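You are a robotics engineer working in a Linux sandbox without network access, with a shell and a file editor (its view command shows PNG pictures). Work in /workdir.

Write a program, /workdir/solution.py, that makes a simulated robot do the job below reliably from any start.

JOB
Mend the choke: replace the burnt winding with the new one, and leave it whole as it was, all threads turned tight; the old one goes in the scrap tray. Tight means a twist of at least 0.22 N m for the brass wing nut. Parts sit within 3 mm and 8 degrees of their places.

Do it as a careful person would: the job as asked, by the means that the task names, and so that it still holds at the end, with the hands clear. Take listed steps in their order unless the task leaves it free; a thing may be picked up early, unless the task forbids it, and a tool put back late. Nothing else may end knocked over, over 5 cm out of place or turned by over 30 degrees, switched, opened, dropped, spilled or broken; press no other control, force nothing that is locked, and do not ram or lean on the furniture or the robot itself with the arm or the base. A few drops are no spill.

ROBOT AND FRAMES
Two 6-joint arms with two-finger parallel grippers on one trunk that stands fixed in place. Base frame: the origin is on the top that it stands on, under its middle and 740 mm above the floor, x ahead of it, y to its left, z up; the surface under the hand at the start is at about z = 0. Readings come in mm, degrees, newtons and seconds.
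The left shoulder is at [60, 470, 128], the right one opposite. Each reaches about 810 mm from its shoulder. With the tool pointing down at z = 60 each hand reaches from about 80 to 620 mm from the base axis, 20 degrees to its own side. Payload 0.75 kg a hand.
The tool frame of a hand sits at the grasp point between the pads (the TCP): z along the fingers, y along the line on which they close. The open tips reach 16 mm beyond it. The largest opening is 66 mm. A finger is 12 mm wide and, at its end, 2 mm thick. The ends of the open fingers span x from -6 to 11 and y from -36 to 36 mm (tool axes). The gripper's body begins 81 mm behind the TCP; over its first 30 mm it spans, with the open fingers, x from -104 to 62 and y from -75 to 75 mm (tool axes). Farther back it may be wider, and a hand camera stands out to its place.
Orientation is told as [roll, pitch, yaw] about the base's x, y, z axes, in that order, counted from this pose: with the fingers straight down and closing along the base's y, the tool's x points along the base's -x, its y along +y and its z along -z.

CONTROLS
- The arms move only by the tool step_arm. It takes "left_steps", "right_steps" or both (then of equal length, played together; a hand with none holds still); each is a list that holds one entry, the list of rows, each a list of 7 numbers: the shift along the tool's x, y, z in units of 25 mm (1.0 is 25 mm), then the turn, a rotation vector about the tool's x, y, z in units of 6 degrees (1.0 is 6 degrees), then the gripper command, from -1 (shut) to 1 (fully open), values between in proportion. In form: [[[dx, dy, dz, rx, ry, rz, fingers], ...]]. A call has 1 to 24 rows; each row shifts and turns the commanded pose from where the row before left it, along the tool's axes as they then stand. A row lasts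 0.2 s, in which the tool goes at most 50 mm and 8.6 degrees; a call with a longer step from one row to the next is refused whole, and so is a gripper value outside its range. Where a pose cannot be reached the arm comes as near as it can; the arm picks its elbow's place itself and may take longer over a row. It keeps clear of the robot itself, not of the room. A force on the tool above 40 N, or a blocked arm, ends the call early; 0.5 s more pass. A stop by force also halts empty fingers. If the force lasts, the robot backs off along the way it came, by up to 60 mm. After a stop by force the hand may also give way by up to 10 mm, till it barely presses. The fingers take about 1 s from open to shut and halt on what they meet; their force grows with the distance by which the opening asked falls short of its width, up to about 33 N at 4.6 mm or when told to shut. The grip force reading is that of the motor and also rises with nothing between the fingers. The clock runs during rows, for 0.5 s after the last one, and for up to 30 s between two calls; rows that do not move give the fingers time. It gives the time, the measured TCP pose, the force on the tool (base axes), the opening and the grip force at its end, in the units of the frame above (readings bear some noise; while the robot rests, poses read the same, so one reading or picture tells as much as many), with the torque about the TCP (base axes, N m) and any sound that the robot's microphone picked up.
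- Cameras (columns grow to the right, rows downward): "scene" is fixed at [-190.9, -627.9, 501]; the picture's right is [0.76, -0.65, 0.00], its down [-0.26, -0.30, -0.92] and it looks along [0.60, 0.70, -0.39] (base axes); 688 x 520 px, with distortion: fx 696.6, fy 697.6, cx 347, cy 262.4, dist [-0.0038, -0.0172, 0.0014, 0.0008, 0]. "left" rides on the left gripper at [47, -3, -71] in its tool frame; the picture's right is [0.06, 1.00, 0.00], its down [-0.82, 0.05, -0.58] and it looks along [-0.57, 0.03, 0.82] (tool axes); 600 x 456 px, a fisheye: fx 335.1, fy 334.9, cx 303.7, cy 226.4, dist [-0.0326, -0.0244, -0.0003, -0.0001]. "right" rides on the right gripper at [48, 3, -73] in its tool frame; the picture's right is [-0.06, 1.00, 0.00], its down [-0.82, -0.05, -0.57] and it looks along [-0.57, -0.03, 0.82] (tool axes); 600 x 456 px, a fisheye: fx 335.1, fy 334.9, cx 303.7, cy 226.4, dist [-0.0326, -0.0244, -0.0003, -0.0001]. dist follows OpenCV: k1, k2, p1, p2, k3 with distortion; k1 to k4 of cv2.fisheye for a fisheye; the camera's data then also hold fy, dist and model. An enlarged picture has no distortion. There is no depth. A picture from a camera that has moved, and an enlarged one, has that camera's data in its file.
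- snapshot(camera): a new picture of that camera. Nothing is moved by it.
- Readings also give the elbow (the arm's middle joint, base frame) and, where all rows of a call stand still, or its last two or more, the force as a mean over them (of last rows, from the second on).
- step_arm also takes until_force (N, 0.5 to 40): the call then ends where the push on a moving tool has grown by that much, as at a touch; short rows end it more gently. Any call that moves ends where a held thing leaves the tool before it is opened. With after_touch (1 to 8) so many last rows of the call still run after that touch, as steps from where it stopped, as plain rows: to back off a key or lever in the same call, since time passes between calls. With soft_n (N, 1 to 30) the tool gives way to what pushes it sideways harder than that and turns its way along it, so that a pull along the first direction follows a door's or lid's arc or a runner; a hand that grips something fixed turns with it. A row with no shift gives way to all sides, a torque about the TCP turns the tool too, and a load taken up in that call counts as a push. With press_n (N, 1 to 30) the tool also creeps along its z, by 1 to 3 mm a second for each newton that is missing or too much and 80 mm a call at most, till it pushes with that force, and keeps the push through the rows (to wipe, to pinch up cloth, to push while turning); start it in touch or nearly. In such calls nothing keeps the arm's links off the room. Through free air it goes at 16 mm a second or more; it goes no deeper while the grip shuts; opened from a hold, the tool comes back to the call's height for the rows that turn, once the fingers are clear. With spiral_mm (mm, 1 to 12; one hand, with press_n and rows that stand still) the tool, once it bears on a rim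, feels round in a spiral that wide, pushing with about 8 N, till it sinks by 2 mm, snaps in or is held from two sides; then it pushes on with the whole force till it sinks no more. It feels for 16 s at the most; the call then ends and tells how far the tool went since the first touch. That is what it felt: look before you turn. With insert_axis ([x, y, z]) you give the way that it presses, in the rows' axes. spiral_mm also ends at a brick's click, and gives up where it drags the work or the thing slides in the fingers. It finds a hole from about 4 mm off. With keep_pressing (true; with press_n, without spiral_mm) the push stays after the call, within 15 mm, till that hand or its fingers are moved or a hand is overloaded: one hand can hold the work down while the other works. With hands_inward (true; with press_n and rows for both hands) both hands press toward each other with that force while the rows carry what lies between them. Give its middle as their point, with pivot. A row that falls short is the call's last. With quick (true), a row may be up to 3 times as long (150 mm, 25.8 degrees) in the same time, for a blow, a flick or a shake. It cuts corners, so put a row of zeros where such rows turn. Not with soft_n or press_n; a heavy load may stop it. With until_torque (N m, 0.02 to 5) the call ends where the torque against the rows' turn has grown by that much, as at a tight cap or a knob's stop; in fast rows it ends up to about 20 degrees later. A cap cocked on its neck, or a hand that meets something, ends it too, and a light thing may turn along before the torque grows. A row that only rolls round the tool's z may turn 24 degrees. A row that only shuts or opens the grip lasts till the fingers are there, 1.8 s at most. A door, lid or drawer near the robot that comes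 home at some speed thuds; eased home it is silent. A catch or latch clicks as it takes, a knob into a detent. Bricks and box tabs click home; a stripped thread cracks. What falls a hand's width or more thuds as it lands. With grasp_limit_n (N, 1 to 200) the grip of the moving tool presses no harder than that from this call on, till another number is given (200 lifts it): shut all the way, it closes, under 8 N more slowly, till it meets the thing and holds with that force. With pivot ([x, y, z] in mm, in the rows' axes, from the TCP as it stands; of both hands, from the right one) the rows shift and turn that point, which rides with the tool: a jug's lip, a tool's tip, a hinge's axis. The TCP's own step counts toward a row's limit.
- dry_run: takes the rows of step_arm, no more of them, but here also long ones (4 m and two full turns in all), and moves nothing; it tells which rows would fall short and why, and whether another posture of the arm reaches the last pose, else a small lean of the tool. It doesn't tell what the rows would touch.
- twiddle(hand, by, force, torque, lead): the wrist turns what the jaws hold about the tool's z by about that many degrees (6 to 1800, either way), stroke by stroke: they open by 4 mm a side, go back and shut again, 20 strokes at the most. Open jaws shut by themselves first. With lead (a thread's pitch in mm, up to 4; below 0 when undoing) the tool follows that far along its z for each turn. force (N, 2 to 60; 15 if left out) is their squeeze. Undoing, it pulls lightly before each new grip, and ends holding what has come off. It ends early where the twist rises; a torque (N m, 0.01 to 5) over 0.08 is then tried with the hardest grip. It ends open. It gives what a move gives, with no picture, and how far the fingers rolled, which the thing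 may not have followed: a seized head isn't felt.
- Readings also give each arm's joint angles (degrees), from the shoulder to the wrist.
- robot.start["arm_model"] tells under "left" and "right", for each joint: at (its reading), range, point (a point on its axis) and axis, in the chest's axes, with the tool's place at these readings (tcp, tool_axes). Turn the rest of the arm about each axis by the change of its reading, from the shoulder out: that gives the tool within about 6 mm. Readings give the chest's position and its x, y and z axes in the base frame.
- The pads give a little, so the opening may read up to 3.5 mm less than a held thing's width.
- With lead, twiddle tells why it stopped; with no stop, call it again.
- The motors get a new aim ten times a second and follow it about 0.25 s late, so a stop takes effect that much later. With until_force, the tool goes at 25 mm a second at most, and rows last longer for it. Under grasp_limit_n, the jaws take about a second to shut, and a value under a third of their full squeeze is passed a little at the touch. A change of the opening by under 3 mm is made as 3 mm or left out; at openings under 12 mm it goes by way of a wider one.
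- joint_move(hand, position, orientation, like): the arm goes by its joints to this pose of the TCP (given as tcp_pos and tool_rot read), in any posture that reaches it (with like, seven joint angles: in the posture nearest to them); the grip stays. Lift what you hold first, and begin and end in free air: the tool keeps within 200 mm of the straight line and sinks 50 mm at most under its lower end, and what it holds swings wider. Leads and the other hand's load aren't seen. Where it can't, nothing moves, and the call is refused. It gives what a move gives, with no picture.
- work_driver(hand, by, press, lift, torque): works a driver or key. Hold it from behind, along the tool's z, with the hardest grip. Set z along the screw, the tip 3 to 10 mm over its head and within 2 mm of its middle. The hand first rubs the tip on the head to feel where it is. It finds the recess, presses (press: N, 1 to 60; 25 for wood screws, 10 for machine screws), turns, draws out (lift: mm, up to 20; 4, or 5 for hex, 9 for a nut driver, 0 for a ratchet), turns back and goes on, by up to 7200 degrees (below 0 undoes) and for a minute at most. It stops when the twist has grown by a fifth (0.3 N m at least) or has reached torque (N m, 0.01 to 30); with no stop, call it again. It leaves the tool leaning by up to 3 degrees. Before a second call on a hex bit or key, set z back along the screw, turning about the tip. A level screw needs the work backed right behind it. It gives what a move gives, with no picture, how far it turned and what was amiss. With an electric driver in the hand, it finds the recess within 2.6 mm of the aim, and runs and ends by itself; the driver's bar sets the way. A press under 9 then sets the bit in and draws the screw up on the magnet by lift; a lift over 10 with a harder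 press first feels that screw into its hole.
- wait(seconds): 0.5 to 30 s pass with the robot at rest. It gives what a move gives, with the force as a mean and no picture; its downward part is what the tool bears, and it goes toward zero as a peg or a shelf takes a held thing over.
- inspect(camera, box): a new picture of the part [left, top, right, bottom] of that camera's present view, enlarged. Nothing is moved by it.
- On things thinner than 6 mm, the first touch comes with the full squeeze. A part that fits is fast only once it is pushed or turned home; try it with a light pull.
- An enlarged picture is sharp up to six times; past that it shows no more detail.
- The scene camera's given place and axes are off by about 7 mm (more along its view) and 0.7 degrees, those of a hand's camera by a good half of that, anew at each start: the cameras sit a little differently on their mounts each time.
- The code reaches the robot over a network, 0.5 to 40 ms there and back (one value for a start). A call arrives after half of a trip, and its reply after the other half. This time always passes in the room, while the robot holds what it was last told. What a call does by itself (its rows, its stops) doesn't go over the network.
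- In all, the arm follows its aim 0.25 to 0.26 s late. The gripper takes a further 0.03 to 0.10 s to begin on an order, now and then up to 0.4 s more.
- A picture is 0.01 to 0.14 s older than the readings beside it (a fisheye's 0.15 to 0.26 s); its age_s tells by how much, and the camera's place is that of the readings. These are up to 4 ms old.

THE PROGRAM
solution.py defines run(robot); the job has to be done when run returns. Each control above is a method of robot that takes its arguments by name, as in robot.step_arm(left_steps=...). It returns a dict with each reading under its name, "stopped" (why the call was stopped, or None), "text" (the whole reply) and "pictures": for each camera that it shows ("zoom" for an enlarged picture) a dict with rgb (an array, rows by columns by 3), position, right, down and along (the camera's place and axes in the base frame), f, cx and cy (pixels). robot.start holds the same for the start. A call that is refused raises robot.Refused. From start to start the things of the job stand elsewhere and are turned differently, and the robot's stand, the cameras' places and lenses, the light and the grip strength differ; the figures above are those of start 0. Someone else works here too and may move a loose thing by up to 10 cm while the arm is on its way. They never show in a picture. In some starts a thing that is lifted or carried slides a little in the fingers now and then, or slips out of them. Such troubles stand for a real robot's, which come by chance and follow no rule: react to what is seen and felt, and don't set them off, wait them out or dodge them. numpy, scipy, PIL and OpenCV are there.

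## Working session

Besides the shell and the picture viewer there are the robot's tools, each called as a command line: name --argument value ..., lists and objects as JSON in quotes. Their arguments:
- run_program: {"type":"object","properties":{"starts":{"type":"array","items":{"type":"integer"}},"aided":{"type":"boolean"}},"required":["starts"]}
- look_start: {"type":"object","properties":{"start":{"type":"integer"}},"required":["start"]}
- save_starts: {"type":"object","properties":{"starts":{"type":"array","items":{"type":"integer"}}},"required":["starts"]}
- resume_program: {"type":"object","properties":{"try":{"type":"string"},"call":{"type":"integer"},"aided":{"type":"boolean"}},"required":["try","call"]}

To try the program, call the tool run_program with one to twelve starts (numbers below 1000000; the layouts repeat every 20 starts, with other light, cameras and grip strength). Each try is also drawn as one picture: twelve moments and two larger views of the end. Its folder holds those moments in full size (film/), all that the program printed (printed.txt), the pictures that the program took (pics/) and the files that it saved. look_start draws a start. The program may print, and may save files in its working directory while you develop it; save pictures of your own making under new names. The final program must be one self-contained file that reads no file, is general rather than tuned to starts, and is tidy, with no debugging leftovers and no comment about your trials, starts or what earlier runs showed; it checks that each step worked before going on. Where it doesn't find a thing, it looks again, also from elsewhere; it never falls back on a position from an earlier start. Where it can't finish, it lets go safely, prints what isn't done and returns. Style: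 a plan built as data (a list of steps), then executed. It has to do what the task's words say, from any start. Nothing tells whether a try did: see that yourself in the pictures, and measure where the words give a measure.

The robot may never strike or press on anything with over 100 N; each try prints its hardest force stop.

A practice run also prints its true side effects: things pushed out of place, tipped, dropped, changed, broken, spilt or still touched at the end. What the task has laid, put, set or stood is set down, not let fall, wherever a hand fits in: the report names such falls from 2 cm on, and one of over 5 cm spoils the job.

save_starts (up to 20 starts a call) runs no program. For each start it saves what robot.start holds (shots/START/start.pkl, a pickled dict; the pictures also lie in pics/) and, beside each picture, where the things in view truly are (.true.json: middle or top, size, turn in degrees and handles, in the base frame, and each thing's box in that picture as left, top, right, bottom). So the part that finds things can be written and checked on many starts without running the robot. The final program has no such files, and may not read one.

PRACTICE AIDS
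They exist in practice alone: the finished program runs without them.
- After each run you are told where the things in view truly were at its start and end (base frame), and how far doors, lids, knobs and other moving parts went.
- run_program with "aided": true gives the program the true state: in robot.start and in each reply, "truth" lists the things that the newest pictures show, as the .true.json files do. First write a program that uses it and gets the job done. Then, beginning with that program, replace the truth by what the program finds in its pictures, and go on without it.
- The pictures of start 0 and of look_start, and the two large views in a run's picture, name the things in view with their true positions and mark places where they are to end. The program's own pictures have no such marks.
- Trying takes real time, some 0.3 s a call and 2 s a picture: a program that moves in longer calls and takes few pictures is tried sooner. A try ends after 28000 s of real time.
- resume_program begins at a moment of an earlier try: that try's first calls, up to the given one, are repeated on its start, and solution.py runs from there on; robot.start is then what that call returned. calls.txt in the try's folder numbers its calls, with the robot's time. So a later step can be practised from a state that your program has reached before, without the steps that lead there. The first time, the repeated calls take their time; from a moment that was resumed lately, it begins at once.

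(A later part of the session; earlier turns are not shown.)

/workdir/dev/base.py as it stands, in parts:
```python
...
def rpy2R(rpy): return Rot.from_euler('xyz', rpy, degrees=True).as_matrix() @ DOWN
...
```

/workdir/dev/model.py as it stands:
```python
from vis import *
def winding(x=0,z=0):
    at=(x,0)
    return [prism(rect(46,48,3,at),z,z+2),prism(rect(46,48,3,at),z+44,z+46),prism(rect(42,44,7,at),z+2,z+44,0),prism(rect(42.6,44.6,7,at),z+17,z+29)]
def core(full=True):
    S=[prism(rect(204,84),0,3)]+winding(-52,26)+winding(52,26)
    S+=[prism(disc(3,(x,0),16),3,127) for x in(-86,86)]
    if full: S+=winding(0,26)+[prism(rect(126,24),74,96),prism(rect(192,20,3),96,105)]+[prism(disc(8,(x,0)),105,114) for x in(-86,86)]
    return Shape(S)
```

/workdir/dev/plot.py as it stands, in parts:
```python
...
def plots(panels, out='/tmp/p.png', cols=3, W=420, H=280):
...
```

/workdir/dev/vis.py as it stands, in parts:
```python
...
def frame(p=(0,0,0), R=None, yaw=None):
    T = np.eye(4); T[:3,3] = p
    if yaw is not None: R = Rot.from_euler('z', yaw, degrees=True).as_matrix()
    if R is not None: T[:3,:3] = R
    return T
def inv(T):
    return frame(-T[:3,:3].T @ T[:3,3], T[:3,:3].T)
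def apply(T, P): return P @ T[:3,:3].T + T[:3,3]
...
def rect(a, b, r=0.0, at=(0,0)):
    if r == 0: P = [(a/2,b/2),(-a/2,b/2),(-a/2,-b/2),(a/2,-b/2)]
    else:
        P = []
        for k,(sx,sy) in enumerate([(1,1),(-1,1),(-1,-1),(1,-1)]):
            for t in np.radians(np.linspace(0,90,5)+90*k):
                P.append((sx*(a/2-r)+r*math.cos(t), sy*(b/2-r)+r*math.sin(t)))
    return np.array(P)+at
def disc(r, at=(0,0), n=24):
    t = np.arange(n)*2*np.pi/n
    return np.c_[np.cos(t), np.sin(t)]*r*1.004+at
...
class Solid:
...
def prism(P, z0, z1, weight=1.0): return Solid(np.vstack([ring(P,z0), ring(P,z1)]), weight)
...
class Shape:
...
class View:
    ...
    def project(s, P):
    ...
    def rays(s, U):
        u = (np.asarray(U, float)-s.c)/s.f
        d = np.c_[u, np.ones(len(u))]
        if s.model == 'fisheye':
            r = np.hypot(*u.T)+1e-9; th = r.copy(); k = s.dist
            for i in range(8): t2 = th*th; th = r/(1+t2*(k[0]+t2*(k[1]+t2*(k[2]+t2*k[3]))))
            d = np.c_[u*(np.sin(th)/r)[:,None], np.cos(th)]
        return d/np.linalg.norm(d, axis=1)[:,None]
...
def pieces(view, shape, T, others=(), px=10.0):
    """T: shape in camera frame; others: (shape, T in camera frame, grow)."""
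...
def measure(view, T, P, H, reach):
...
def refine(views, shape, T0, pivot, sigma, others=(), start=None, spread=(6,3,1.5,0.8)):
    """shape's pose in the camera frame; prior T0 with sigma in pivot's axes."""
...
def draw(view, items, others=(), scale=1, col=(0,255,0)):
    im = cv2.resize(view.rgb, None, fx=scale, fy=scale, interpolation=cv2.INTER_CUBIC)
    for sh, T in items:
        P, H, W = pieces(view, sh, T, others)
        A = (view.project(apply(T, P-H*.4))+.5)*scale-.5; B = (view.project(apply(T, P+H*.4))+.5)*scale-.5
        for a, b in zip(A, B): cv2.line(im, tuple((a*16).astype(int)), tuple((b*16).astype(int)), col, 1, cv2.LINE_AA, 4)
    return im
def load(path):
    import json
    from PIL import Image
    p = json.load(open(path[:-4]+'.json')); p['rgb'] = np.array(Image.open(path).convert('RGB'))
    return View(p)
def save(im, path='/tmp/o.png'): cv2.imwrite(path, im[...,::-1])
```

View /tmp/o.png

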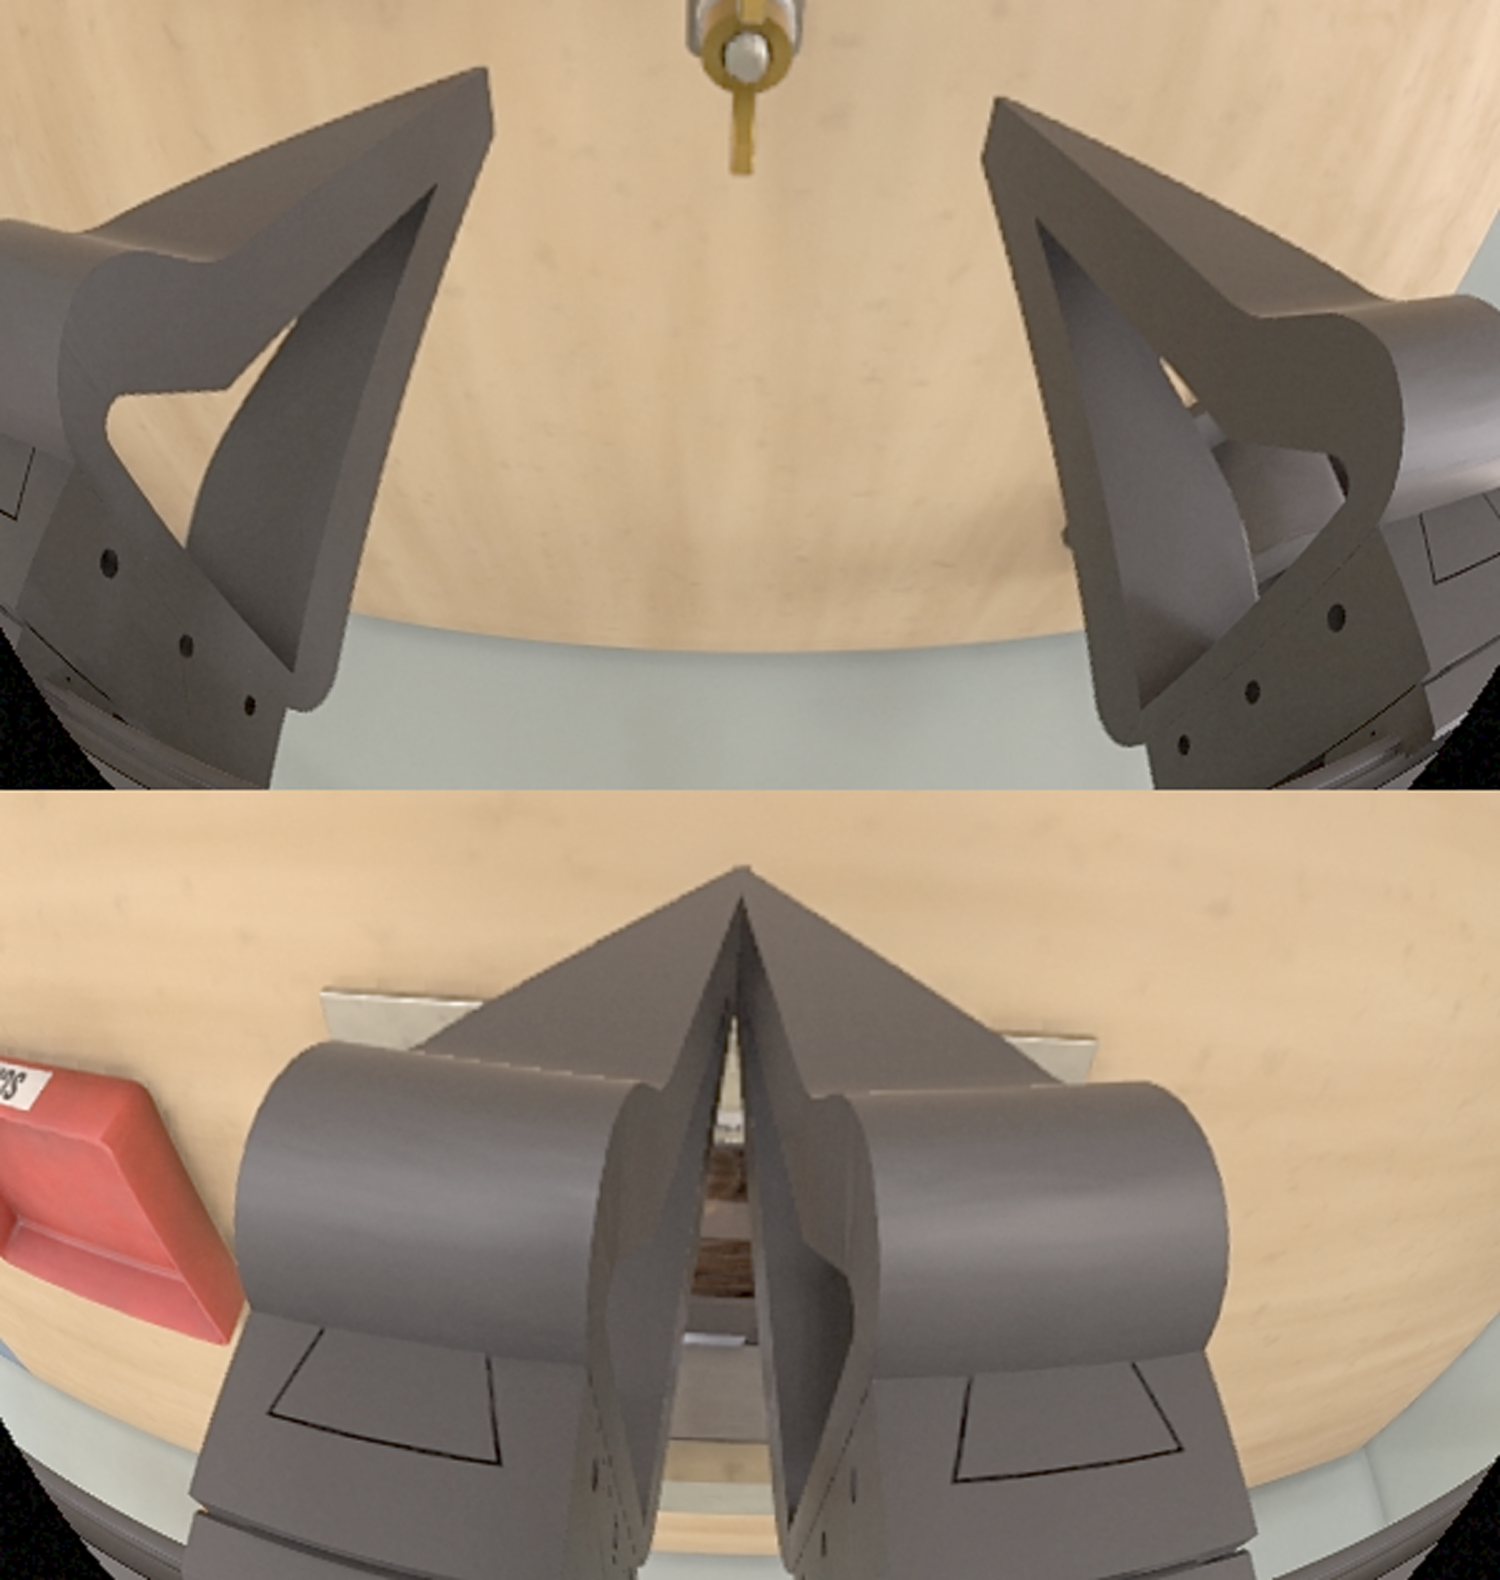

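```bash
cd /workdir; cat > /tmp/t.py <<'EOF'
import sys; sys.path.insert(0,'/workdir/dev')
from model import *
from base import rpy2R
np.set_printoptions(precision=1,suppress=True,linewidth=200)
import pickle
# nominal mount from all starts
for h in ('left','right'):
  for i in (0,3,8,11):
    s=pickle.load(open(f'/workdir/shots/{i}/start.pkl','rb')); p=s[h]
    M=inv(frame(s[h+'_tcp_pos'],rpy2R(s[h+'_tool_rot'])))@View(p).T
    print(h,i,M[:3,3],Rot.from_matrix(M[:3,:3]).as_rotvec(degrees=True),p['f'],p['cx'],p['cy'],p['dist']*1000,p['rgb'].shape)
    if h=='left' and i==8: M8=M
v=load('/workdir/runs/002_start8/pics/011_left.png')
def ray(u): return v.rays([[ (u[0]+.5)/2.5-.5,(u[1]+.5)/2.5-.5+140]])[0]@M8[:3,:3].T
F={'A':[(486,69),(998,98),(745,77),(745,77)],'Ao':[(476,68),(1008,99),(737,77),(751,78)],'D':[(215,262),(1255,317),(663,300),(812,308)],'G':[(293,672),(1141,708),(642,737),(790,737)],
'K':[(72,462),(1381,527),(586,575),(874,590)],'base':[(15,622),(1430,675),(575,775),(875,775)]}
from scipy.optimize import least_squares
for k,us in F.items():
    def f(x):
        out=[]
        for u,sg,w in zip(us,(-1,1,-1,1),(33,33,0,0)):
            P=np.array([x[0],sg*(x[1]+w)+x[3],x[2]]); out+=list(np.cross(ray(u),P))
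        return out
    r=least_squares(f,[-40,0,80,0]); print(k,r.x[:3]+M8[:3,3]*[1,0,1],'cam y',-r.x[3],np.abs(r.fun).max().round(2))
def onplane(u,y):
    d=ray(u); return d*(y/d[1])+M8[:3,3]*[1,0,1]
EOF
python3 /tmp/t.py
```

```text
Traceback (most recent call last):
  File "/tmp/t.py", line 9, in <module>
    s=pickle.load(open(f'/workdir/shots/{i}/start.pkl','rb')); p=s[h]
                                                                 ~^^^
KeyError: 'left'
```

```bash
cd /workdir; sed -i "s/p=s\[h\]/p=s['pictures'][h]/" /tmp/t.py; python3 /tmp/t.py
```

```text
left 0 [ 46.8  -2.9 -71.4] [-28.  -26.4  83.6] 335.1 303.7 226.4 [-32.6 -24.4  -0.3  -0.1] (456, 600, 3)
left 3 [ 47.4  -3.  -73.2] [-28.1 -26.5  83.6] 335.1 303.7 226.4 [-32.6 -24.4  -0.3  -0.1] (456, 600, 3)
left 8 [ 47.9  -2.9 -72.7] [-28.  -26.5  83.8] 335.1 303.7 226.4 [-32.6 -24.4  -0.3  -0.1] (456, 600, 3)
left 11 [ 47.6  -2.7 -72.8] [-28.2 -26.4  83.6] 335.1 303.7 226.4 [-32.6 -24.4  -0.3  -0.1] (456, 600, 3)
right 0 [ 47.5   3.  -73. ] [-26.7 -28.4  90.2] 335.1 303.7 226.4 [-32.6 -24.4  -0.3  -0.1] (456, 600, 3)
right 3 [ 48.2   3.2 -72.8] [-27.  -28.5  90.2] 335.1 303.7 226.4 [-32.6 -24.4  -0.3  -0.1] (456, 600, 3)
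right 8 [ 46.8   3.  -72.9] [-26.8 -28.5  90.4] 335.1 303.7 226.4 [-32.6 -24.4  -0.3  -0.1] (456, 600, 3)
right 11 [ 47.5   2.  -73.2] [-27.  -28.5  90.2] 335.1 303.7 226.4 [-32.6 -24.4  -0.3  -0.1] (456, 600, 3)
A [ 2.9 -0.  21.5] cam y -0.5781233044775935 0.38
Ao [ 3.6  0.9 20. ] cam y -0.5077295100296034 0.38
D [ 14.2   4.6 -34. ] cam y -0.5080269378388631 0.27
G [-21.8   6.2 -49.4] cam y -0.2554576789506973 0.38
K [ 14.    6.6 -53.6] cam y -0.4550005207245329 0.27
base [ 14.4   5.8 -64.6] cam y -0.4394862357403429 1.32
```

```bash
cd /workdir; cat > dev/arm1.py <<'EOF'
import math, time, pickle
import numpy as np, cv2
from scipy.spatial.transform import Rotation as Rot
DOWN = np.diag([-1.0, 1.0, -1.0])
IDX=[0,1,3,4,5,6]
def rpy2R(rpy): return Rot.from_euler('xyz', rpy, degrees=True).as_matrix() @ DOWN
def frame(p=(0,0,0), R=None, yaw=None):
    T = np.eye(4); T[:3,3] = p
    if yaw is not None: R = Rot.from_euler('z', yaw, degrees=True).as_matrix()
    if R is not None: T[:3,:3] = R
    return T
def inv(T): return frame(-T[:3,:3].T @ T[:3,3], T[:3,:3].T)
def twist(d): return frame(d[:3], Rot.from_rotvec(d[3:], degrees=True).as_matrix())
def untwist(T): return np.r_[T[:3,3], Rot.from_matrix(T[:3,:3]).as_rotvec(degrees=True)]
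def gap(A,B): return np.r_[A[:3,3]-B[:3,3], Rot.from_matrix(A[:3,:3]@B[:3,:3].T).as_rotvec(degrees=True)]
class Chain:
    def __init__(s, m, chest):
        s.q0=np.array(m['at'])[IDX]; s.pt=np.array(m['point'])[IDX]+chest
        s.ax=np.array(m['axis'])[IDX]; s.ax/=np.linalg.norm(s.ax,axis=1)[:,None]
        s.T0=frame(np.array(m['tcp'])+chest, Rot.from_matrix(np.array(m['tool_axes']).T).as_matrix())
        s.range=np.array(m['range'])[IDX]
    def walk(s,q):
        T=np.eye(4); A=[];P=[]
        for Rj,a,p in zip(Rot.from_rotvec(s.ax*(q-s.q0)[:,None],degrees=True).as_matrix(),s.ax,s.pt):
            A.append(T[:3,:3]@a); P.append(T[:3,:3]@p+T[:3,3]); T=T@frame(p-Rj@p,Rj)
        T=T@s.T0; A=np.array(A);P=np.array(P)
        return T,np.vstack([np.cross(A,T[:3,3]-P).T*np.pi/180,A.T]),A,P
    def fk(s,q): return s.walk(q)[0]
    def ik(s,T,q):
        q=q.copy()
        for i in range(60):
            T1,J=s.walk(q)[:2]; d=np.linalg.solve(J,gap(T,T1)); q+=d*min(1,15/max(1e-9,abs(d).max()))
            if abs(d).max()<1e-4: return q if q[2]>8 and (q>s.range[:,0]+3).all() and (q<s.range[:,1]-3).all() else None
class Arm:
    def __init__(s, robot, h, log):
        s.robot,s.h,s.log=robot,h,log
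        s.K=Chain(robot.start['arm_model'][h],np.array([0,0,128.]))
        s.read(robot.start); s.cmd=s.q.copy(); s.g=1.0
        s.band=np.array([.15,1.0,.55,.35,.33,.15]); s.bias=np.array([0,-.5,0,0,0,0.])
    def read(s,r):
        s.r=r; h=s.h; q=np.array(r[h+'_joint angles'])[IDX]
        T,J=s.K.walk(q)[:2]; w=np.array([10,10,10,20,20,20.])
        s.q=q+np.linalg.lstsq(np.vstack([J*w[:,None],np.eye(6)*25]),np.r_[w*gap(frame(r[h+'_tcp_pos'],rpy2R(r[h+'_tool_rot'])),T),np.zeros(6)],rcond=None)[0]
    def rows(s,qa,qb,g,v=25,w=7):
        n=max(1,math.ceil(np.linalg.norm(gap(s.K.fk(qa),s.K.fk(qb))[:3])/v),math.ceil(np.abs(qa-qb).max()/w))
        Ts=[s.K.fk(qa+(qb-qa)*i/n) for i in range(n+1)]
        return [[*(untwist(inv(a)@b)/[25,25,25,6,6,6]),g] for a,b in zip(Ts,Ts[1:])]
    def send(s,rows,**kw):
        rows=[[float(x) for x in r] for r in rows]
        for i in range(0,len(rows),24):
            s.read(s.robot.step_arm(**{s.h+'_steps':[rows[i:i+24]]},**kw))
            if s.r['stopped']: print('STOP',s.r['text'][:200]); break
    def go(s,q,tag='',pic=False,hold=2,v=25):
        q0=s.q.copy(); lead=s.band*np.clip((q-q0)/0.05,-1,1)
        a=q+s.bias+lead; b=q+s.bias
        s.send(s.rows(s.cmd,a,s.g,v)+[[0]*6+[s.g]]*hold+s.rows(a,b,s.g)); s.cmd=b
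        s.rec(tag,pic,q0=q0,target=q,peak=a)
    def rec(s,tag,pic,**kw):
        e=dict(h=s.h,tag=tag,cmd=s.cmd.copy(),q=s.q.copy(),r={k:v for k,v in s.r.items() if k not in('pictures','truth')},**kw)
        if pic: e['pic']=s.robot.snapshot(camera=s.h)['pictures'][s.h]
        s.log.append(e)
    def to(s,p,rpy,**kw):
        q=s.K.ik(frame(p,rpy2R(rpy)),s.q)
        if q is None: return False
        s.go(q,**kw); return True
EOF
cat dev/arm1.py > solution.py; cat >> solution.py <<'EOF'
def run(robot):
    log=[]
    C=np.array([t for t in robot.start['truth'] if t['name']=='choke core'][0]['centre'])*[1,1,0]
    L=Arm(robot,'left',log); R=Arm(robot,'right',log)
    rng=np.random.default_rng(1)
    R.to([280,-300,220],[0,0,0])
    for A,sg in ((L,1),(R,-1)):
        if A is R: L.to([280,330,220],[0,0,0])
        A.to([260,sg*200,200],[0,0,0])
        for g in (0.5,0,-0.5,-1,1):
            A.g=g; A.send([[0]*6+[g]]*3); A.rec('grip',True)
            A.log[-1]['zoom']=robot.inspect(camera=A.h,box=[170,70,440,340])['pictures']['zoom']
        P=C+[0,86*sg,172]
        A.to(P,[0,0,0],tag='go',pic=True)
        q=A.q.copy()
        for a in (-90,-45,0,45,90,135,170,90,0,-90,-160,-45):
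            q[5]=a; A.go(q.copy(),'roll',True)
        A.to(P,[0,0,0],tag='go',pic=True)
        for i in range(12):
            A.to(P+rng.uniform(-3,3,3),[0,0,0],tag='fine',pic=True)
        n=0
        while n<12:
            p=C+[rng.uniform(-90,10),sg*rng.uniform(-30,130),rng.uniform(175,215)]
            n+=A.to(p,[rng.uniform(-5,5),rng.uniform(-5,5),rng.uniform(-70,70)],tag='rand',pic=True)
        A.to(C+[-120,40*sg,180],[0,0,0])
        for i in range(4):
            A.to(C+[-120+rng.uniform(-15,0),sg*rng.uniform(0,100),rng.uniform(50,90)],[0,0,0],tag='low',pic=True)
        A.to(C+[-120,40*sg,180],[0,0,0])
    pickle.dump(dict(log=log, model=robot.start['arm_model'], C=C), open('log.pkl','wb'))
EOF
```

```text
(no output)
```

run_program --starts '[3,0,12]' --aided true

```text
start 3: the program ran to its end; ended at 241 s after 206 calls; force stops 0; side effects: none; picture: runs/005_start3/film.png
truly, at the start (base frame, mm): winding middle [370.0, 122.0, 49.0], turned -90.0 degrees; winding middle [472.0, 128.0, 23.0], turned 161.0 degrees; winding middle [370.0, 18.0, 49.0], turned -90.0 degrees; laminated iron yoke middle [370.0, 70.0, 85.0], turned -90.0 degrees; clamp bar middle [370.0, 70.0, 101.0], turned -90.0 degrees; white insulating bush middle [370.0, 156.0, 109.0], turned -90.0 degrees; white insulating bush middle [370.0, -16.0, 109.0], turned -90.0 degrees; brass wing nut middle [370.0, 156.0, 124.0], turned -90.0 degrees; brass wing nut middle [370.0, -16.0, 124.0], turned -90.0 degrees; burnt winding middle [370.0, 70.0, 49.0], turned -90.0 degrees; scrap tray top [430.0, -200.0, 4.0], turned -90.0 degrees; scrap tray middle [430.0, -200.0, 16.0], turned -90.0 degrees; choke core middle [370.0, 70.0, 64.0], turned -90.0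 degrees
truly, at the end (base frame, mm): winding middle [370.0, 122.0, 49.0], turned -90.0 degrees; winding middle [472.0, 128.0, 23.0], turned 161.0 degrees; winding middle [370.0, 18.0, 49.0], turned -90.0 degrees; laminated iron yoke middle [370.0, 70.0, 85.0], turned -90.0 degrees; clamp bar middle [370.0, 70.0, 101.0], turned -90.0 degrees; white insulating bush middle [370.0, 156.0, 109.0], turned -90.0 degrees; white insulating bush middle [370.0, -16.0, 109.0], turned -90.0 degrees; brass wing nut middle [370.0, 156.0, 124.0], turned -90.0 degrees; brass wing nut middle [370.0, -16.0, 124.0], turned -90.0 degrees; burnt winding middle [370.0, 70.0, 49.0], turned -90.0 degrees; scrap tray top [430.0, -200.0, 4.0], turned -90.0 degrees; choke core middle [370.0, 70.0, 64.0], turned -90.0 degrees; scrap tray middle [430.0, -200.0, 16.0], turned -90.0 degrees

start 0: the program ran to its end; ended at 243 s after 207 calls; force stops 0; side effects: none; picture: runs/005_start0/film.png
truly, at the start (base frame, mm): winding middle [320.0, 72.0, 49.0], turned -90.0 degrees; winding middle [477.0, 78.0, 23.0], turned -111.0 degrees; winding middle [320.0, -32.0, 49.0], turned -90.0 degrees; laminated iron yoke middle [320.0, 20.0, 85.0], turned -90.0 degrees; clamp bar middle [320.0, 20.0, 101.0], turned -90.0 degrees; white insulating bush middle [320.0, 106.0, 109.0], turned -90.0 degrees; white insulating bush middle [320.0, -66.0, 109.0], turned -90.0 degrees; brass wing nut middle [320.0, 106.0, 124.0], turned -90.0 degrees; brass wing nut middle [320.0, -66.0, 124.0], turned -90.0 degrees; burnt winding middle [320.0, 20.0, 49.0], turned -90.0 degrees; scrap tray top [380.0, -250.0, 4.0], turned -90.0 degrees; choke core middle [320.0, 20.0,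 64.0], turned -90.0 degrees; scrap tray middle [380.0, -250.0, 16.0], turned -90.0 degrees
truly, at the end (base frame, mm): winding middle [320.0, 72.0, 49.0], turned -90.0 degrees; winding middle [477.0, 78.0, 23.0], turned -111.0 degrees; winding middle [320.0, -32.0, 49.0], turned -90.0 degrees; laminated iron yoke middle [320.0, 20.0, 85.0], turned -90.0 degrees; clamp bar middle [320.0, 20.0, 101.0], turned -90.0 degrees; white insulating bush middle [320.0, 106.0, 109.0], turned -90.0 degrees; white insulating bush middle [320.0, -66.0, 109.0], turned -90.0 degrees; brass wing nut middle [320.0, 106.0, 124.0], turned -90.0 degrees; brass wing nut middle [320.0, -66.0, 124.0], turned -90.0 degrees; burnt winding middle [320.0, 20.0, 49.0], turned -90.0 degrees; scrap tray top [380.0, -250.0, 4.0], turned -90.0 degrees; choke core middle [320.0, 20.0, 64.0], turned -90.0 degrees; scrap tray middle [380.0, -250.0, 16.0], turned -90.0 degrees

start 12: the program ran to its end; ended at 243 s after 206 calls; force stops 0; side effects: none; picture: runs/005_start12/film.png
truly, at the start (base frame, mm): winding middle [370.0, 22.0, 49.0], turned -90.0 degrees; winding middle [418.0, 120.0, 23.0], turned 171.0 degrees; winding middle [370.0, -82.0, 49.0], turned -90.0 degrees; laminated iron yoke middle [370.0, -30.0, 85.0], turned -90.0 degrees; clamp bar middle [370.0, -30.0, 101.0], turned -90.0 degrees; white insulating bush middle [370.0, 56.0, 109.0], turned -90.0 degrees; white insulating bush middle [370.0, -116.0, 109.0], turned -90.0 degrees; brass wing nut middle [370.0, 56.0, 124.0], turned -90.0 degrees; brass wing nut middle [370.0, -116.0, 124.0], turned -90.0 degrees; burnt winding middle [370.0, -30.0, 49.0], turned -90.0 degrees; scrap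 tray top [430.0, -300.0, 4.0], turned -90.0 degrees; choke core middle [370.0, -30.0, 64.0], turned -90.0 degrees; scrap tray middle [430.0, -300.0, 16.0], turned -90.0 degrees
truly, at the end (base frame, mm): winding middle [370.0, 22.0, 49.0], turned -90.0 degrees; winding middle [418.0, 120.0, 23.0], turned 171.0 degrees; winding middle [370.0, -82.0, 49.0], turned -90.0 degrees; laminated iron yoke middle [370.0, -30.0, 85.0], turned -90.0 degrees; clamp bar middle [370.0, -30.0, 101.0], turned -90.0 degrees; white insulating bush middle [370.0, 56.0, 109.0], turned -90.0 degrees; white insulating bush middle [370.0, -116.0, 109.0], turned -90.0 degrees; brass wing nut middle [370.0, 56.0, 124.0], turned -90.0 degrees; brass wing nut middle [370.0, -116.0, 124.0], turned -90.0 degrees; burnt winding middle [370.0, -30.0, 49.0], turned -90.0 degrees; scrap tray top [430.0, -300.0, 4.0], turned -90.0 degrees; choke core middle [370.0, -30.0, 64.0], turned -90.0 degrees; scrap tray middle [430.0, -300.0, 16.0], turned -90.0 degrees
```

```bash
ls /workdir/runs/
```

```text
002_start8
003_start3
004_start3
005_start0
005_start12
005_start3
```

```bash
cd /workdir; cat > /tmp/t.py <<'EOF'
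import sys; sys.path.insert(0,'/workdir/dev')
from arm1 import *; from plot import *
np.set_printoptions(precision=2,suppress=True,linewidth=200)
pan=[]
S=[[] for j in range(6)]
for st in (3,0,12):
    D=pickle.load(open(f'runs/005_start{st}/log.pkl','rb'))
    for h in ('left','right'):
        K=Chain(D['model'][h],np.array([0,0,128.]))
        es=[e for e in D['log'] if e['h']==h and 'target' in e]
        res=np.array([e['q']-e['target'] for e in es]); mv=np.array([e['target']-e['q0'] for e in es]); fine=np.array([e['tag']=='fine' for e in es])
        print(st,h,'fine +',np.array([res[fine&(mv[:,j]>0),j].mean() for j in range(6)]),'-',np.array([res[fine&(mv[:,j]<0),j].mean() for j in range(6)]))
        print('      big  +',np.array([res[(mv[:,j]>2),j].mean() for j in range(6)]),'-',np.array([res[(mv[:,j]<-2),j].mean() for j in range(6)]))
        g=np.array([gap(K.fk(e['q']),K.fk(e['target'])) for e in es if e['tag']=='fine']); print('      cart',g.mean(0),g.std(0))
        for j in range(6): S[j].append((np.sign(mv[:,j])*np.log1p(abs(mv[:,j])*3),res[:,j]))
plots([('j%d res vs log move'%j,S[j]) for j in range(6)])
EOF
python3 /tmp/t.py 2>&1 | grep -v -i warn
```

```text
  print(st,h,'fine +',np.array([res[fine&(mv[:,j]>0),j].mean() for j in range(6)]),'-',np.array([res[fine&(mv[:,j]<0),j].mean() for j in range(6)]))
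  ret = ret.dtype.type(ret / rcount)
3 left fine + [-0.09 -0.23  0.15   nan  0.28 -0.17] - [-0.12 -0.19 -0.03  0.22 -0.04 -0.16]
      big  + [ 0.01 -0.12  0.06  0.32  0.32 -0.16] - [-0.15 -0.32 -0.21 -0.02 -0.02 -0.18]
      cart [-0.53  0.52  1.36 -0.2   0.11 -0.05] [0.62 0.58 0.85 0.14 0.2  0.15]
3 right fine + [ 0.03  1.83 -2.43  0.02  2.36  0.23] - [ 0.05  1.51 -4.41 -0.16  1.28  0.06]
      big  + [ 0.12  0.11 -1.02 -0.1   0.65 -0.02] - [-0.11  0.76 -1.8  -0.29  0.4   0.01]
      cart [ 0.38  1.13  0.08 -0.13  0.06 -0.05] [0.47 0.47 5.37 0.45 0.3  0.12]
0 left fine + [ 0.05 -0.32 -0.1   0.    0.25  0.08] - [ 0.   -0.14 -0.12 -0.08  0.2   0.11]
      big  + [ 0.12  0.04 -0.13 -0.09  0.72  0.17] - [ 0.09 -0.37 -0.91 -0.32  0.18  0.2 ]
      cart [-0.38  0.39  2.49 -0.09 -0.11  0.08] [0.52 0.52 1.03 0.09 0.12 0.07]
0 right fine + [ 0.18  0.25  0.15 -0.13  0.07  0.31] - [ 0.11  0.29 -0.32 -0.56 -0.25  0.32]
      big  + [ 0.14  0.14  0.29 -0.24  0.12  0.13] - [ 0.11  0.14 -0.28 -0.39 -0.4   0.16]
      cart [ 0.01  0.78 -2.09 -0.21 -0.06 -0.2 ] [0.63 0.59 1.98 0.18 0.14 0.07]
12 left fine + [ 0.04 -0.2   0.3   0.17  0.2   0.09] - [-0.01  0.16 -0.23  0.09 -0.07 -0.08]
      big  + [ 0.11 -0.33  0.28  0.24  0.11 -0.02] - [-0.07 -0.09 -0.1   0.   -0.14  0.06]
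      cart [-0.65  0.17  0.02  0.02  0.14 -0.03] [0.38 0.49 2.83 0.19 0.19 0.12]
12 right fine + [0.01 0.06 0.08 0.16 0.23 0.02] - [-0.07  0.28 -0.19 -0.03  0.04 -0.  ]
      big  + [ 0.04  0.11  0.08 -0.03  0.4  -0.04] - [-0.07  0.12 -0.35 -0.28 -0.06  0.01]
      cart [-0.13 -0.21 -1.48 -0.19  0.23 -0.03] [0.38 0.62 1.66 0.17 0.12 0.16]
```

View /tmp/p.png

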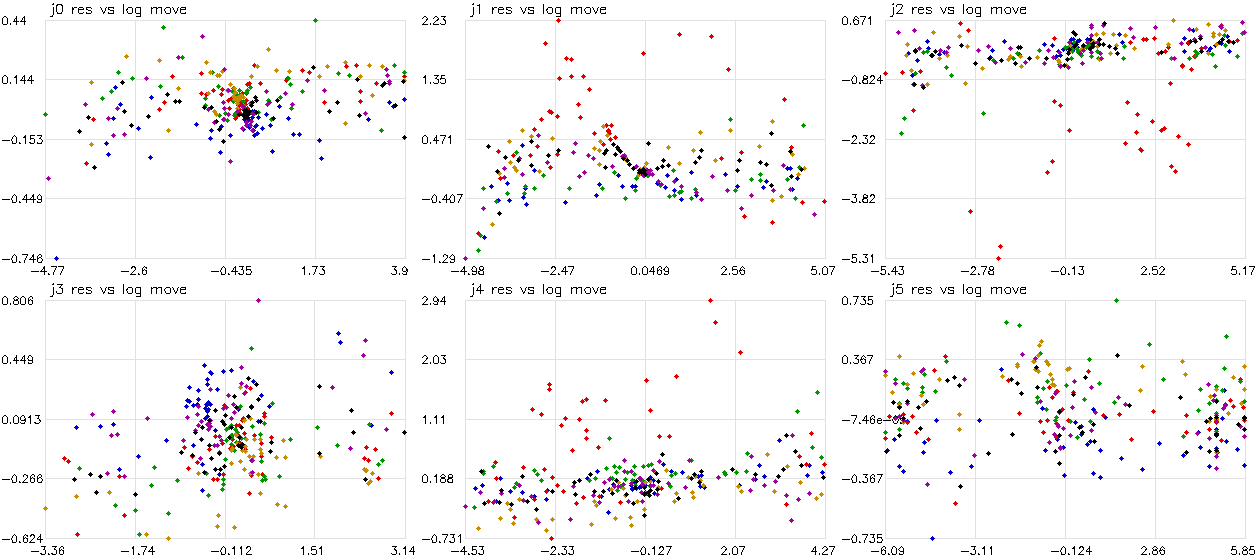

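```bash
cd /workdir; cat >> dev/vis.py <<'EOF'

def search(view, shape, T0, pivot, sigma, others=(), n=1500, keep=6, px=14, seed=0):
    """coarse search: returns start offsets"""
    M = inv(pivot) @ T0
    P, H, W = pieces(view, shape, T0, others, px)
    if len(P) < 4: return [np.zeros(6)]
    if len(P) > 250:
        k = np.random.default_rng(0).choice(len(P), 250, replace=False, p=W/W.sum()); P, H, W = P[k], H[k], np.ones(250)
    U = view.project(apply(T0, P)); t = view.project(apply(T0, P+H))-U
    b = np.round(np.arctan2(t[:,0], -t[:,1])/np.pi*8).astype(int) % 8
    Q = apply(M, P); rng = np.random.default_rng(seed); sigma = np.asarray(sigma, float)
    def score(D, maps):
        X = np.einsum('nij,kj->nki', pivot[:3,:3] @ Rot.from_rotvec(D[:,3:], degrees=True).as_matrix(), Q)+apply(pivot, D[:,:3])[:,None]
        U = view.project(X).round().astype(int)
        return maps[b, U[...,1].clip(0, view.h-1), U[...,0].clip(0, view.w-1)] @ W/W.sum()-0.01*((D/sigma)**2).sum(1)
    D = rng.normal(size=(n,6))*sigma*1.2; D[0] = 0
    for level, step in ((0, 0.3), (1, 0.15), (1, 0.07), (2, 0.04), (2, 0)):
        S = score(D, view.maps(level)); top = D[np.argsort(-S)[:40]]
        D = np.vstack([top, np.repeat(top, 20, 0)+rng.normal(size=(800,6))*sigma*step])
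    return top[:1]
def _maps(s, level):
    if not hasattr(s, '_m'):
        g = cv2.GaussianBlur(s.img, (0,0), 1.0); lum = g.mean(2, keepdims=True)
        g2 = np.concatenate([lum, 1.4*(g-lum)], 2)
        gx, gy = cv2.Sobel(g2, cv2.CV_32F, 1, 0)/8, cv2.Sobel(g2, cv2.CV_32F, 0, 1)/8
        xx, xy, yy = (gx*gx).sum(2), (gx*gy).sum(2), (gy*gy).sum(2)
        rel = (xx+yy)/(lum[...,0]+40)**2; ang = np.arctan2(2*xy, xx-yy)
        st = rel/(rel+0.03**2)
        s._m = [np.stack([cv2.GaussianBlur(cv2.dilate(st*np.maximum(0, np.cos(ang-k*np.pi/4))**2, np.ones((r,r))), (0,0), r/2) for k in range(8)]) for r in (9,5,2)]
    return s._m[level]
View.maps = _maps
EOF
cat > dev/geofit.py <<'EOF'
from vis import *
def geofit(groups, par, free, iters=4, spreads=(3,2,1.2,1,1,1), psig=3.0, verbose=True):
    """groups: dict(views=[(view, build(par)->shape, others)], T0, pivot, sigma, d)"""
    par=dict(par); p0=dict(par); n=len(free)
    for sp in spreads[:iters]:
        A=np.eye(n)/psig**2; b=np.array([(p0[k]-par[k])/psig**2 for k in free]); keep=[]; cache={}; tot_s=[]
        for g in groups:
            M=inv(g['pivot'])@g['T0']; d=g['d']; T=g['pivot']@twist(d)@M; rows=[]
            for v,build,others in g['views']:
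                if build not in cache: cache[build]=[build(par)]+[build({**par,k:par[k]+0.01}) for k in free]
                shs=cache[build]
                P,H,W=pieces(v,shs[0],T,others(T) if callable(others) else others)
                if len(P)<3: continue
                U,N,at,st=measure(v,T,P,H,int(2.5*sp+2))
                J=[((v.project(apply(g['pivot']@twist(d+e*0.01)@M,P))-U)*N).sum(1)/0.01 for e in np.eye(6)]
                for sh in shs[1:]:
                    a,e=sh.edges[:,:3],sh.edges[:,3:6]-sh.edges[:,:3]
                    t=np.clip((P@e.T-(a*e).sum(1))/(e*e).sum(1),0,1)
                    d2=(P*P).sum(1)[:,None]-2*P@a.T+(a*a).sum(1)-2*t*(P@e.T-(a*e).sum(1))+t*t*(e*e).sum(1)
                    i=d2.argmin(1); Q=a[i]+e[i]*t[np.arange(len(P)),i][:,None]
                    J.append(((v.project(apply(T,Q))-U)*N).sum(1)/0.01)
                p=st*np.exp(-.5*(at/sp)**2); tot=p.sum(1)
                rows.append((np.array(J).T,(p*at).sum(1)/(tot+1e-9),W*tot/(tot+.15)/sp**2,W*(st*np.exp(-.5*at**2)).max(1),W))
            J,y,w,sc,W=[np.concatenate(x) for x in zip(*rows)]
            tot_s.append(sc.sum()/W.sum())
            I=(J.T*w)@J; r=(J.T*w)@y; i0=1/np.asarray(g['sigma'],float)**2
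            I[:6,:6]+=np.diag(i0); r[:6]-=i0*d
            Ki=np.linalg.inv(I[:6,:6]); A+=I[6:,6:]-I[6:,:6]@Ki@I[:6,6:]; b+=r[6:]-I[6:,:6]@Ki@r[:6]
            keep.append((Ki,I[:6,6:],r[:6]))
        x=np.linalg.solve(A,b)
        for k,v in zip(free,x): par[k]+=v
        for g,(Ki,C,r) in zip(groups,keep): g['d']=g['d']+Ki@(r-C@x); g['T']=g['pivot']@twist(g['d'])@inv(g['pivot'])@g['T0']
    if verbose:
        sd=np.sqrt(np.diag(np.linalg.inv(A)))
        print(' '.join('%s=%.2f(%.2f)'%(k,par[k],s) for k,s in zip(free,sd)), 'score',np.round(np.mean(tot_s),3))
    return par
EOF
cat > /tmp/t.py <<'EOF'
import sys; sys.path.insert(0,'/workdir/dev')
from geofit import *; from base import rpy2R
import pickle
np.set_printoptions(precision=2,suppress=True,linewidth=200)
def fing(w):
    def build(p):
        E=[]
        for s in(-1,1):
            def pt(x,y,z): return [x,s*(y+w/2+p['k']*(w-33)/100),z]
            zt=16;zd=-35;zc=-45
            A=pt(p['xa'],p['y0'],zt);B=pt(p['xb'],p['y0'],zt);Ao=pt(p['xa'],p['yt'],zt)
            for a,b in ((A,B),(A,Ao),(Ao,pt(p['xd'],p['yo'],zd+8)),(B,pt(p['xc'],p['yc'],zc))):
                E.append(a+b+[1,0,-1,1,0,-1,1,1])
        sh=Shape([prism(rect(1,1),500,501,0)],[np.array(E,float)]); return sh
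    return build
par=dict(k=0,xa=3.3,xb=-5,y0=0,yt=1,xd=12.5,yo=17,xc=-25,yc=5.5)
groups=[]
for st in (3,0,12):
    D=pickle.load(open(f'runs/005_start{st}/log.pkl','rb'))
    for h in ('left','right'):
        es=[e for e in D['log'] if e['h']==h and e['tag']=='grip']
        e=es[-1]; r=e['r']; v=View(e['pic'])
        T0=inv(v.T)@frame(r[h+'_tcp_pos'],rpy2R(r[h+'_tool_rot']))
        sig=[3,3,3,.3,.3,.3]; piv=frame(R=T0[:3,:3]); sh=fing(r[h+'_gripper_width'])(par)
        d=search(v,sh,T0,piv,sig)[0]; T,d,sc,_=refine([v],sh,T0,piv,sig,start=d)
        print([e['r'][h+'_gripper_width'] for e in es],d,sc)
        groups.append(dict(T0=T0,pivot=piv,sigma=sig,d=d,views=[(View(e[k]),fing(e['r'][h+'_gripper_width']),()) for e in es if e['r'][h+'_gripper_width']>10 for k in('pic','zoom')]))
par=geofit(groups,par,['xb','y0','yt','xd','yo','xc','yc'],iters=6,spreads=(12,8,5,3,2,1))
par=geofit(groups,par,['xb','y0','yt','xd','yo','xc','yc'],iters=3,spreads=(1,1,1))
for g in groups: print(g['d'])
g=groups[0]
save(np.hstack([cv2.resize(draw(v,[(b(par),g['T'])]),(600,600 if v.h==600 else 456)) [:456] for v,b,_ in [g['views'][i] for i in (6,7,5)]]))
EOF
python3 /tmp/t.py
```

```text
[49.9, 33.0, 17.0, 0.0, 65.9] [ 4.28 -1.86  5.2  -0.16 -0.06  0.08] 0.8304470653378085
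[49.9, 33.0, 17.0, 0.0, 65.9] [ 4.57  1.55  6.35 -0.29  0.05  0.01] 0.8433002418948106
[50.1, 33.0, 15.9, 0.0, 66.0] [-4.77  3.63 13.18 -0.16 -0.    0.14] 0.8267497270816903
[50.1, 33.0, 17.1, 0.0, 65.7] [ 2.07 -0.62  6.24 -0.09  0.27 -0.29] 0.8447703329495652
[49.9, 32.9, 16.1, 0.0, 66.0] [5.54 1.5  2.69 0.11 0.33 0.16] 0.8293610915368567
[49.9, 32.9, 17.0, 0.0, 66.0] [ 3.57  4.27  6.92 -0.05 -0.05 -0.41] 0.832934713290783
xb=-6.75(0.04) y0=-0.11(0.01) yt=1.50(0.07) xd=11.94(0.12) yo=20.63(0.18) xc=-28.67(0.19) yc=6.09(0.03) score 0.912
xb=-6.75(0.04) y0=-0.11(0.01) yt=1.49(0.07) xd=11.92(0.12) yo=20.64(0.18) xc=-28.69(0.19) yc=6.09(0.03) score 0.913
[ 5.79 -2.    0.13 -0.3  -0.24  0.05]
[ 5.94  1.36  1.18 -0.47 -0.01 -0.08]
[-3.68  3.49  8.03 -0.25  0.15  0.05]
[ 3.22 -0.87  0.93 -0.3   0.37 -0.41]
[ 6.87  1.65 -2.72  0.13  0.34  0.19]
[ 5.06  4.07  1.8  -0.21 -0.16 -0.53]
```

View /tmp/o.png

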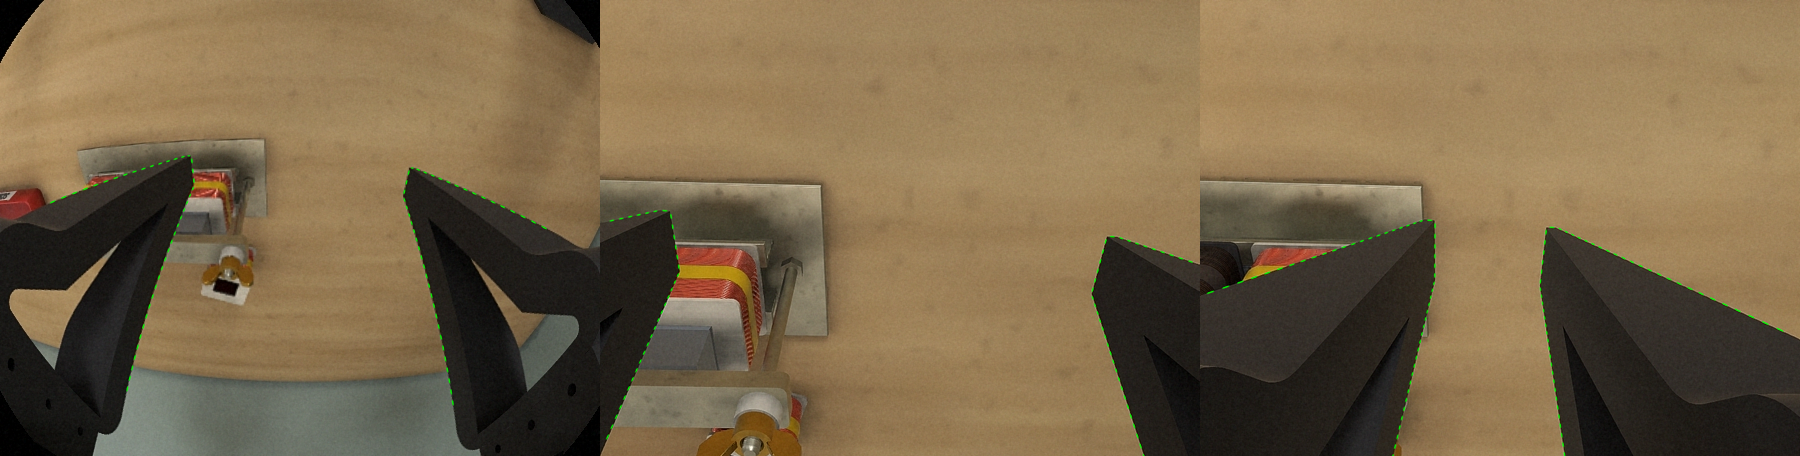

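```bash
cd /workdir; cat > dev/model.py <<'EOF'
from vis import *
from functools import lru_cache
XS=0.0
@lru_cache(None)
def fingers(w):
    S=[];E=[]
    for s in(-1,1):
        pt=lambda x,y,z:[x+XS,s*(y+w/2),z]
        A,B,Ao,Bo=pt(3.3,-.1,16),pt(-6.75,-.1,16),pt(3.3,1.5,16),pt(-6.75,1.5,16)
        D,Do,C=pt(11.9,4.3,-27),pt(11.9,20.6,-27),pt(-28.7,6.1,-45)
        S.append(Solid([A,B,Ao,Bo,D,Do,C,pt(-28.7,25,-45),pt(-31,7,-56),pt(14,30,-56),pt(14,7,-56)],0))
        S.append(Solid([pt(x,y,z) for x,z in((12,-30),(17,-35),(19.5,-41),(19,-48),(16,-80),(-26,-80),(-26,-50)) for y in(5.2,29)],0))
        E+=[a+b+[1,0,-1,1,0,-1,1,1] for a,b in((A,B),(A,Ao),(Ao,Do),(B,C))]
    return Shape(S),Shape([prism(rect(1,1),500,501,0)],[np.array(E,float)])
PAR=dict(plate=3,fl=2,fr=3,b0=17,b1=28.3,bw=43,bd=45,br=7,bar0=96,bar1=105,bush1=114,bushr=8,hub=122.5,hubr=7,barr=3,L=204,Wd=84,lip=75,lipy=24,lipz=24,wz=26,fa=46,fb=48,fh=46,stud=3,
  w1x=7,w1z=117.5,w2x=12,w2z=119,w3x=17,w3z=125,w4x=17,w4z=130,w5x=14.5,w5z=134,w6x=11,w6z=133,w7x=5.5,w7z=122.5,wt=1.5,bl=192,bwid=20,yl=126,yw=24,y0=74)
def winding(p,x=0,z=0,wt=1):
    at=(x,0);F=rect(p['fa'],p['fb'],p['fr'],at)
    return [prism(F,z,z+p['fl'],wt),prism(F,z+p['fh']-p['fl'],z+p['fh'],wt),prism(rect(42,44,7,at),z+2,z+44,0),prism(rect(p['bw'],p['bd'],p['br'],at),z+p['b0'],z+p['b1'],wt)]
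def nut(p,x):
    S=[prism(disc(p['hubr'],(x,0)),p['bush1'],p['hub'])]
    for s in(-1,1): S.append(Solid([[x+s*p['w%dx'%i],y,p['w%dz'%i]] for i in range(1,8) for y in(-p['wt'],p['wt'])]))
    return S
def core(p=PAR):
    S=[prism(rect(p['L'],p['Wd']),0,p['plate'])]+winding(p,-52,p['wz'])+winding(p,52,p['wz'])
    S+=[prism(disc(p['stud'],(x,0),16),3,126) for x in(-86,86)]
    S+=[prism(rect(2*p['lip'],2*p['lipy']),p['lipz'],26),prism(rect(2*p['lip'],30),3,24,0)]
    S+=winding(p,0,p['wz'])+[prism(rect(p['yl'],p['yw']),p['y0'],96),prism(rect(p['bl'],p['bwid'],p['barr']),p['bar0'],p['bar1'])]+[prism(disc(p['bushr'],(x,0)),p['bar1'],p['bush1']) for x in(-86,86)]
    S+=nut(p,86)+nut(p,-86)
    return Shape(S)
EOF
cat > /tmp/t.py <<'EOF'
import sys; sys.path.insert(0,'/workdir/dev')
from geofit import *; from base import rpy2R
from model import *
import pickle,time
np.set_printoptions(precision=2,suppress=True,linewidth=200)
MD={(3,'left'):[5.79,-2,.13,-.3,-.24,.05],(3,'right'):[5.94,1.36,1.18,-.47,-.01,-.08],(0,'left'):[-3.68,3.49,8.03,-.25,.15,.05],(0,'right'):[3.22,-.87,.93,-.3,.37,-.41],(12,'left'):[6.87,1.65,-2.72,.13,.34,.19],(12,'right'):[5.06,4.07,1.8,-.21,-.16,-.53]}
C=core(); out={}
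for st in (3,0,12):
    D=pickle.load(open(f'runs/005_start{st}/log.pkl','rb')); W=frame(D['C'],yaw=-90)
    for h in ('left','right'):
        e=[e for e in D['log'] if e['h']==h and e['tag']=='grip'][-1]; r=e['r']; v=View(e['pic'])
        T0=inv(v.T)@frame(r[h+'_tcp_pos'],rpy2R(r[h+'_tool_rot'])); piv=frame(R=T0[:3,:3]); TC=piv@twist(np.array(MD[st,h]))@inv(piv)@T0
        oth=[(fingers(66)[0],TC,1.0)]; res=[]
        t0=time.time()
        for e in D['log']:
            if e['h']!=h or 'pic' not in e or e['tag']=='grip': continue
            r=e['r']; v=View(e['pic']); Tr=frame(r[h+'_tcp_pos'],rpy2R(r[h+'_tool_rot']))
            T0=TC@inv(Tr)@W; piv=TC@frame([0,0,-150]); sig=[8,8,8,3,3,2]
            best=None
            for seed in range(4):
                d=search(v,C,T0,piv,sig,oth,n=3000,seed=seed)[0]
                f=refine([v],C,T0,piv,sig,oth,start=d)
                if best is None or f[2]>best[2]: best=f
                if best[2]>.55: break
            Tt=W@inv(best[0])@TC
            res.append(dict(e=e,TC=TC,T=best[0],true=Tt,read=Tr,score=best[2],info=best[3],piv=piv))
        out[st,h]=res; print(st,h,time.time()-t0,np.array([x['score'] for x in res]))
pickle.dump(out,open('/tmp/fits.pkl','wb'))
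EOF
OMP_NUM_THREADS=1 python3 /tmp/t.py
```

```text
3 left 13.525954246520996 [0.7  0.7  0.74 0.7  0.71 0.67 0.77 0.69 0.69 0.67 0.72 0.74 0.74 0.69 0.73 0.71 0.69 0.7  0.73 0.71 0.72 0.72 0.73 0.72 0.72 0.7  0.71 0.75 0.72 0.71 0.71 0.68 0.69 0.66 0.71 0.74 0.68 0.66 0.7
 0.69 0.67 0.69]
3 right 12.378475666046143 [0.73 0.68 0.75 0.68 0.75 0.74 0.77 0.75 0.73 0.69 0.69 0.75 0.73 0.76 0.75 0.75 0.74 0.75 0.75 0.74 0.76 0.74 0.74 0.76 0.75 0.75 0.74 0.71 0.72 0.67 0.71 0.7  0.78 0.72 0.73 0.72 0.72 0.73 0.7
 0.69 0.69 0.69]
0 left 13.293642282485962 [0.63 0.68 0.68 0.63 0.63 0.59 0.67 0.72 0.61 0.62 0.67 0.66 0.67 0.63 0.63 0.64 0.63 0.66 0.64 0.63 0.65 0.62 0.65 0.63 0.64 0.65 0.64 0.63 0.67 0.64 0.65 0.63 0.71 0.63 0.62 0.64 0.62 0.63 0.65
 0.62 0.66 0.69]
0 right 13.510683059692383 [0.69 0.7  0.75 0.68 0.71 0.74 0.75 0.74 0.73 0.68 0.7  0.75 0.75 0.7  0.7  0.69 0.7  0.68 0.69 0.71 0.69 0.69 0.71 0.7  0.7  0.71 0.69 0.7  0.7  0.68 0.72 0.68 0.67 0.66 0.71 0.7  0.69 0.7  0.73
 0.75 0.7  0.7 ]
12 left 13.103729248046875 [0.71 0.71 0.75 0.67 0.69 0.66 0.75 0.68 0.68 0.68 0.72 0.74 0.74 0.73 0.72 0.73 0.74 0.72 0.72 0.73 0.73 0.74 0.7  0.73 0.72 0.73 0.68 0.7  0.69 0.77 0.67 0.69 0.66 0.68 0.7  0.77 0.72 0.69 0.69
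 0.67 0.7  0.69]
12 right 13.68312954902649 [0.61 0.67 0.67 0.6  0.6  0.59 0.71 0.65 0.61 0.61 0.66 0.69 0.67 0.62 0.63 0.63 0.62 0.65 0.62 0.63 0.62 0.65 0.61 0.64 0.64 0.62 0.61 0.6  0.6  0.63 0.62 0.64 0.73 0.61 0.65 0.67 0.63 0.63 0.64
 0.67 0.67 0.66]
```

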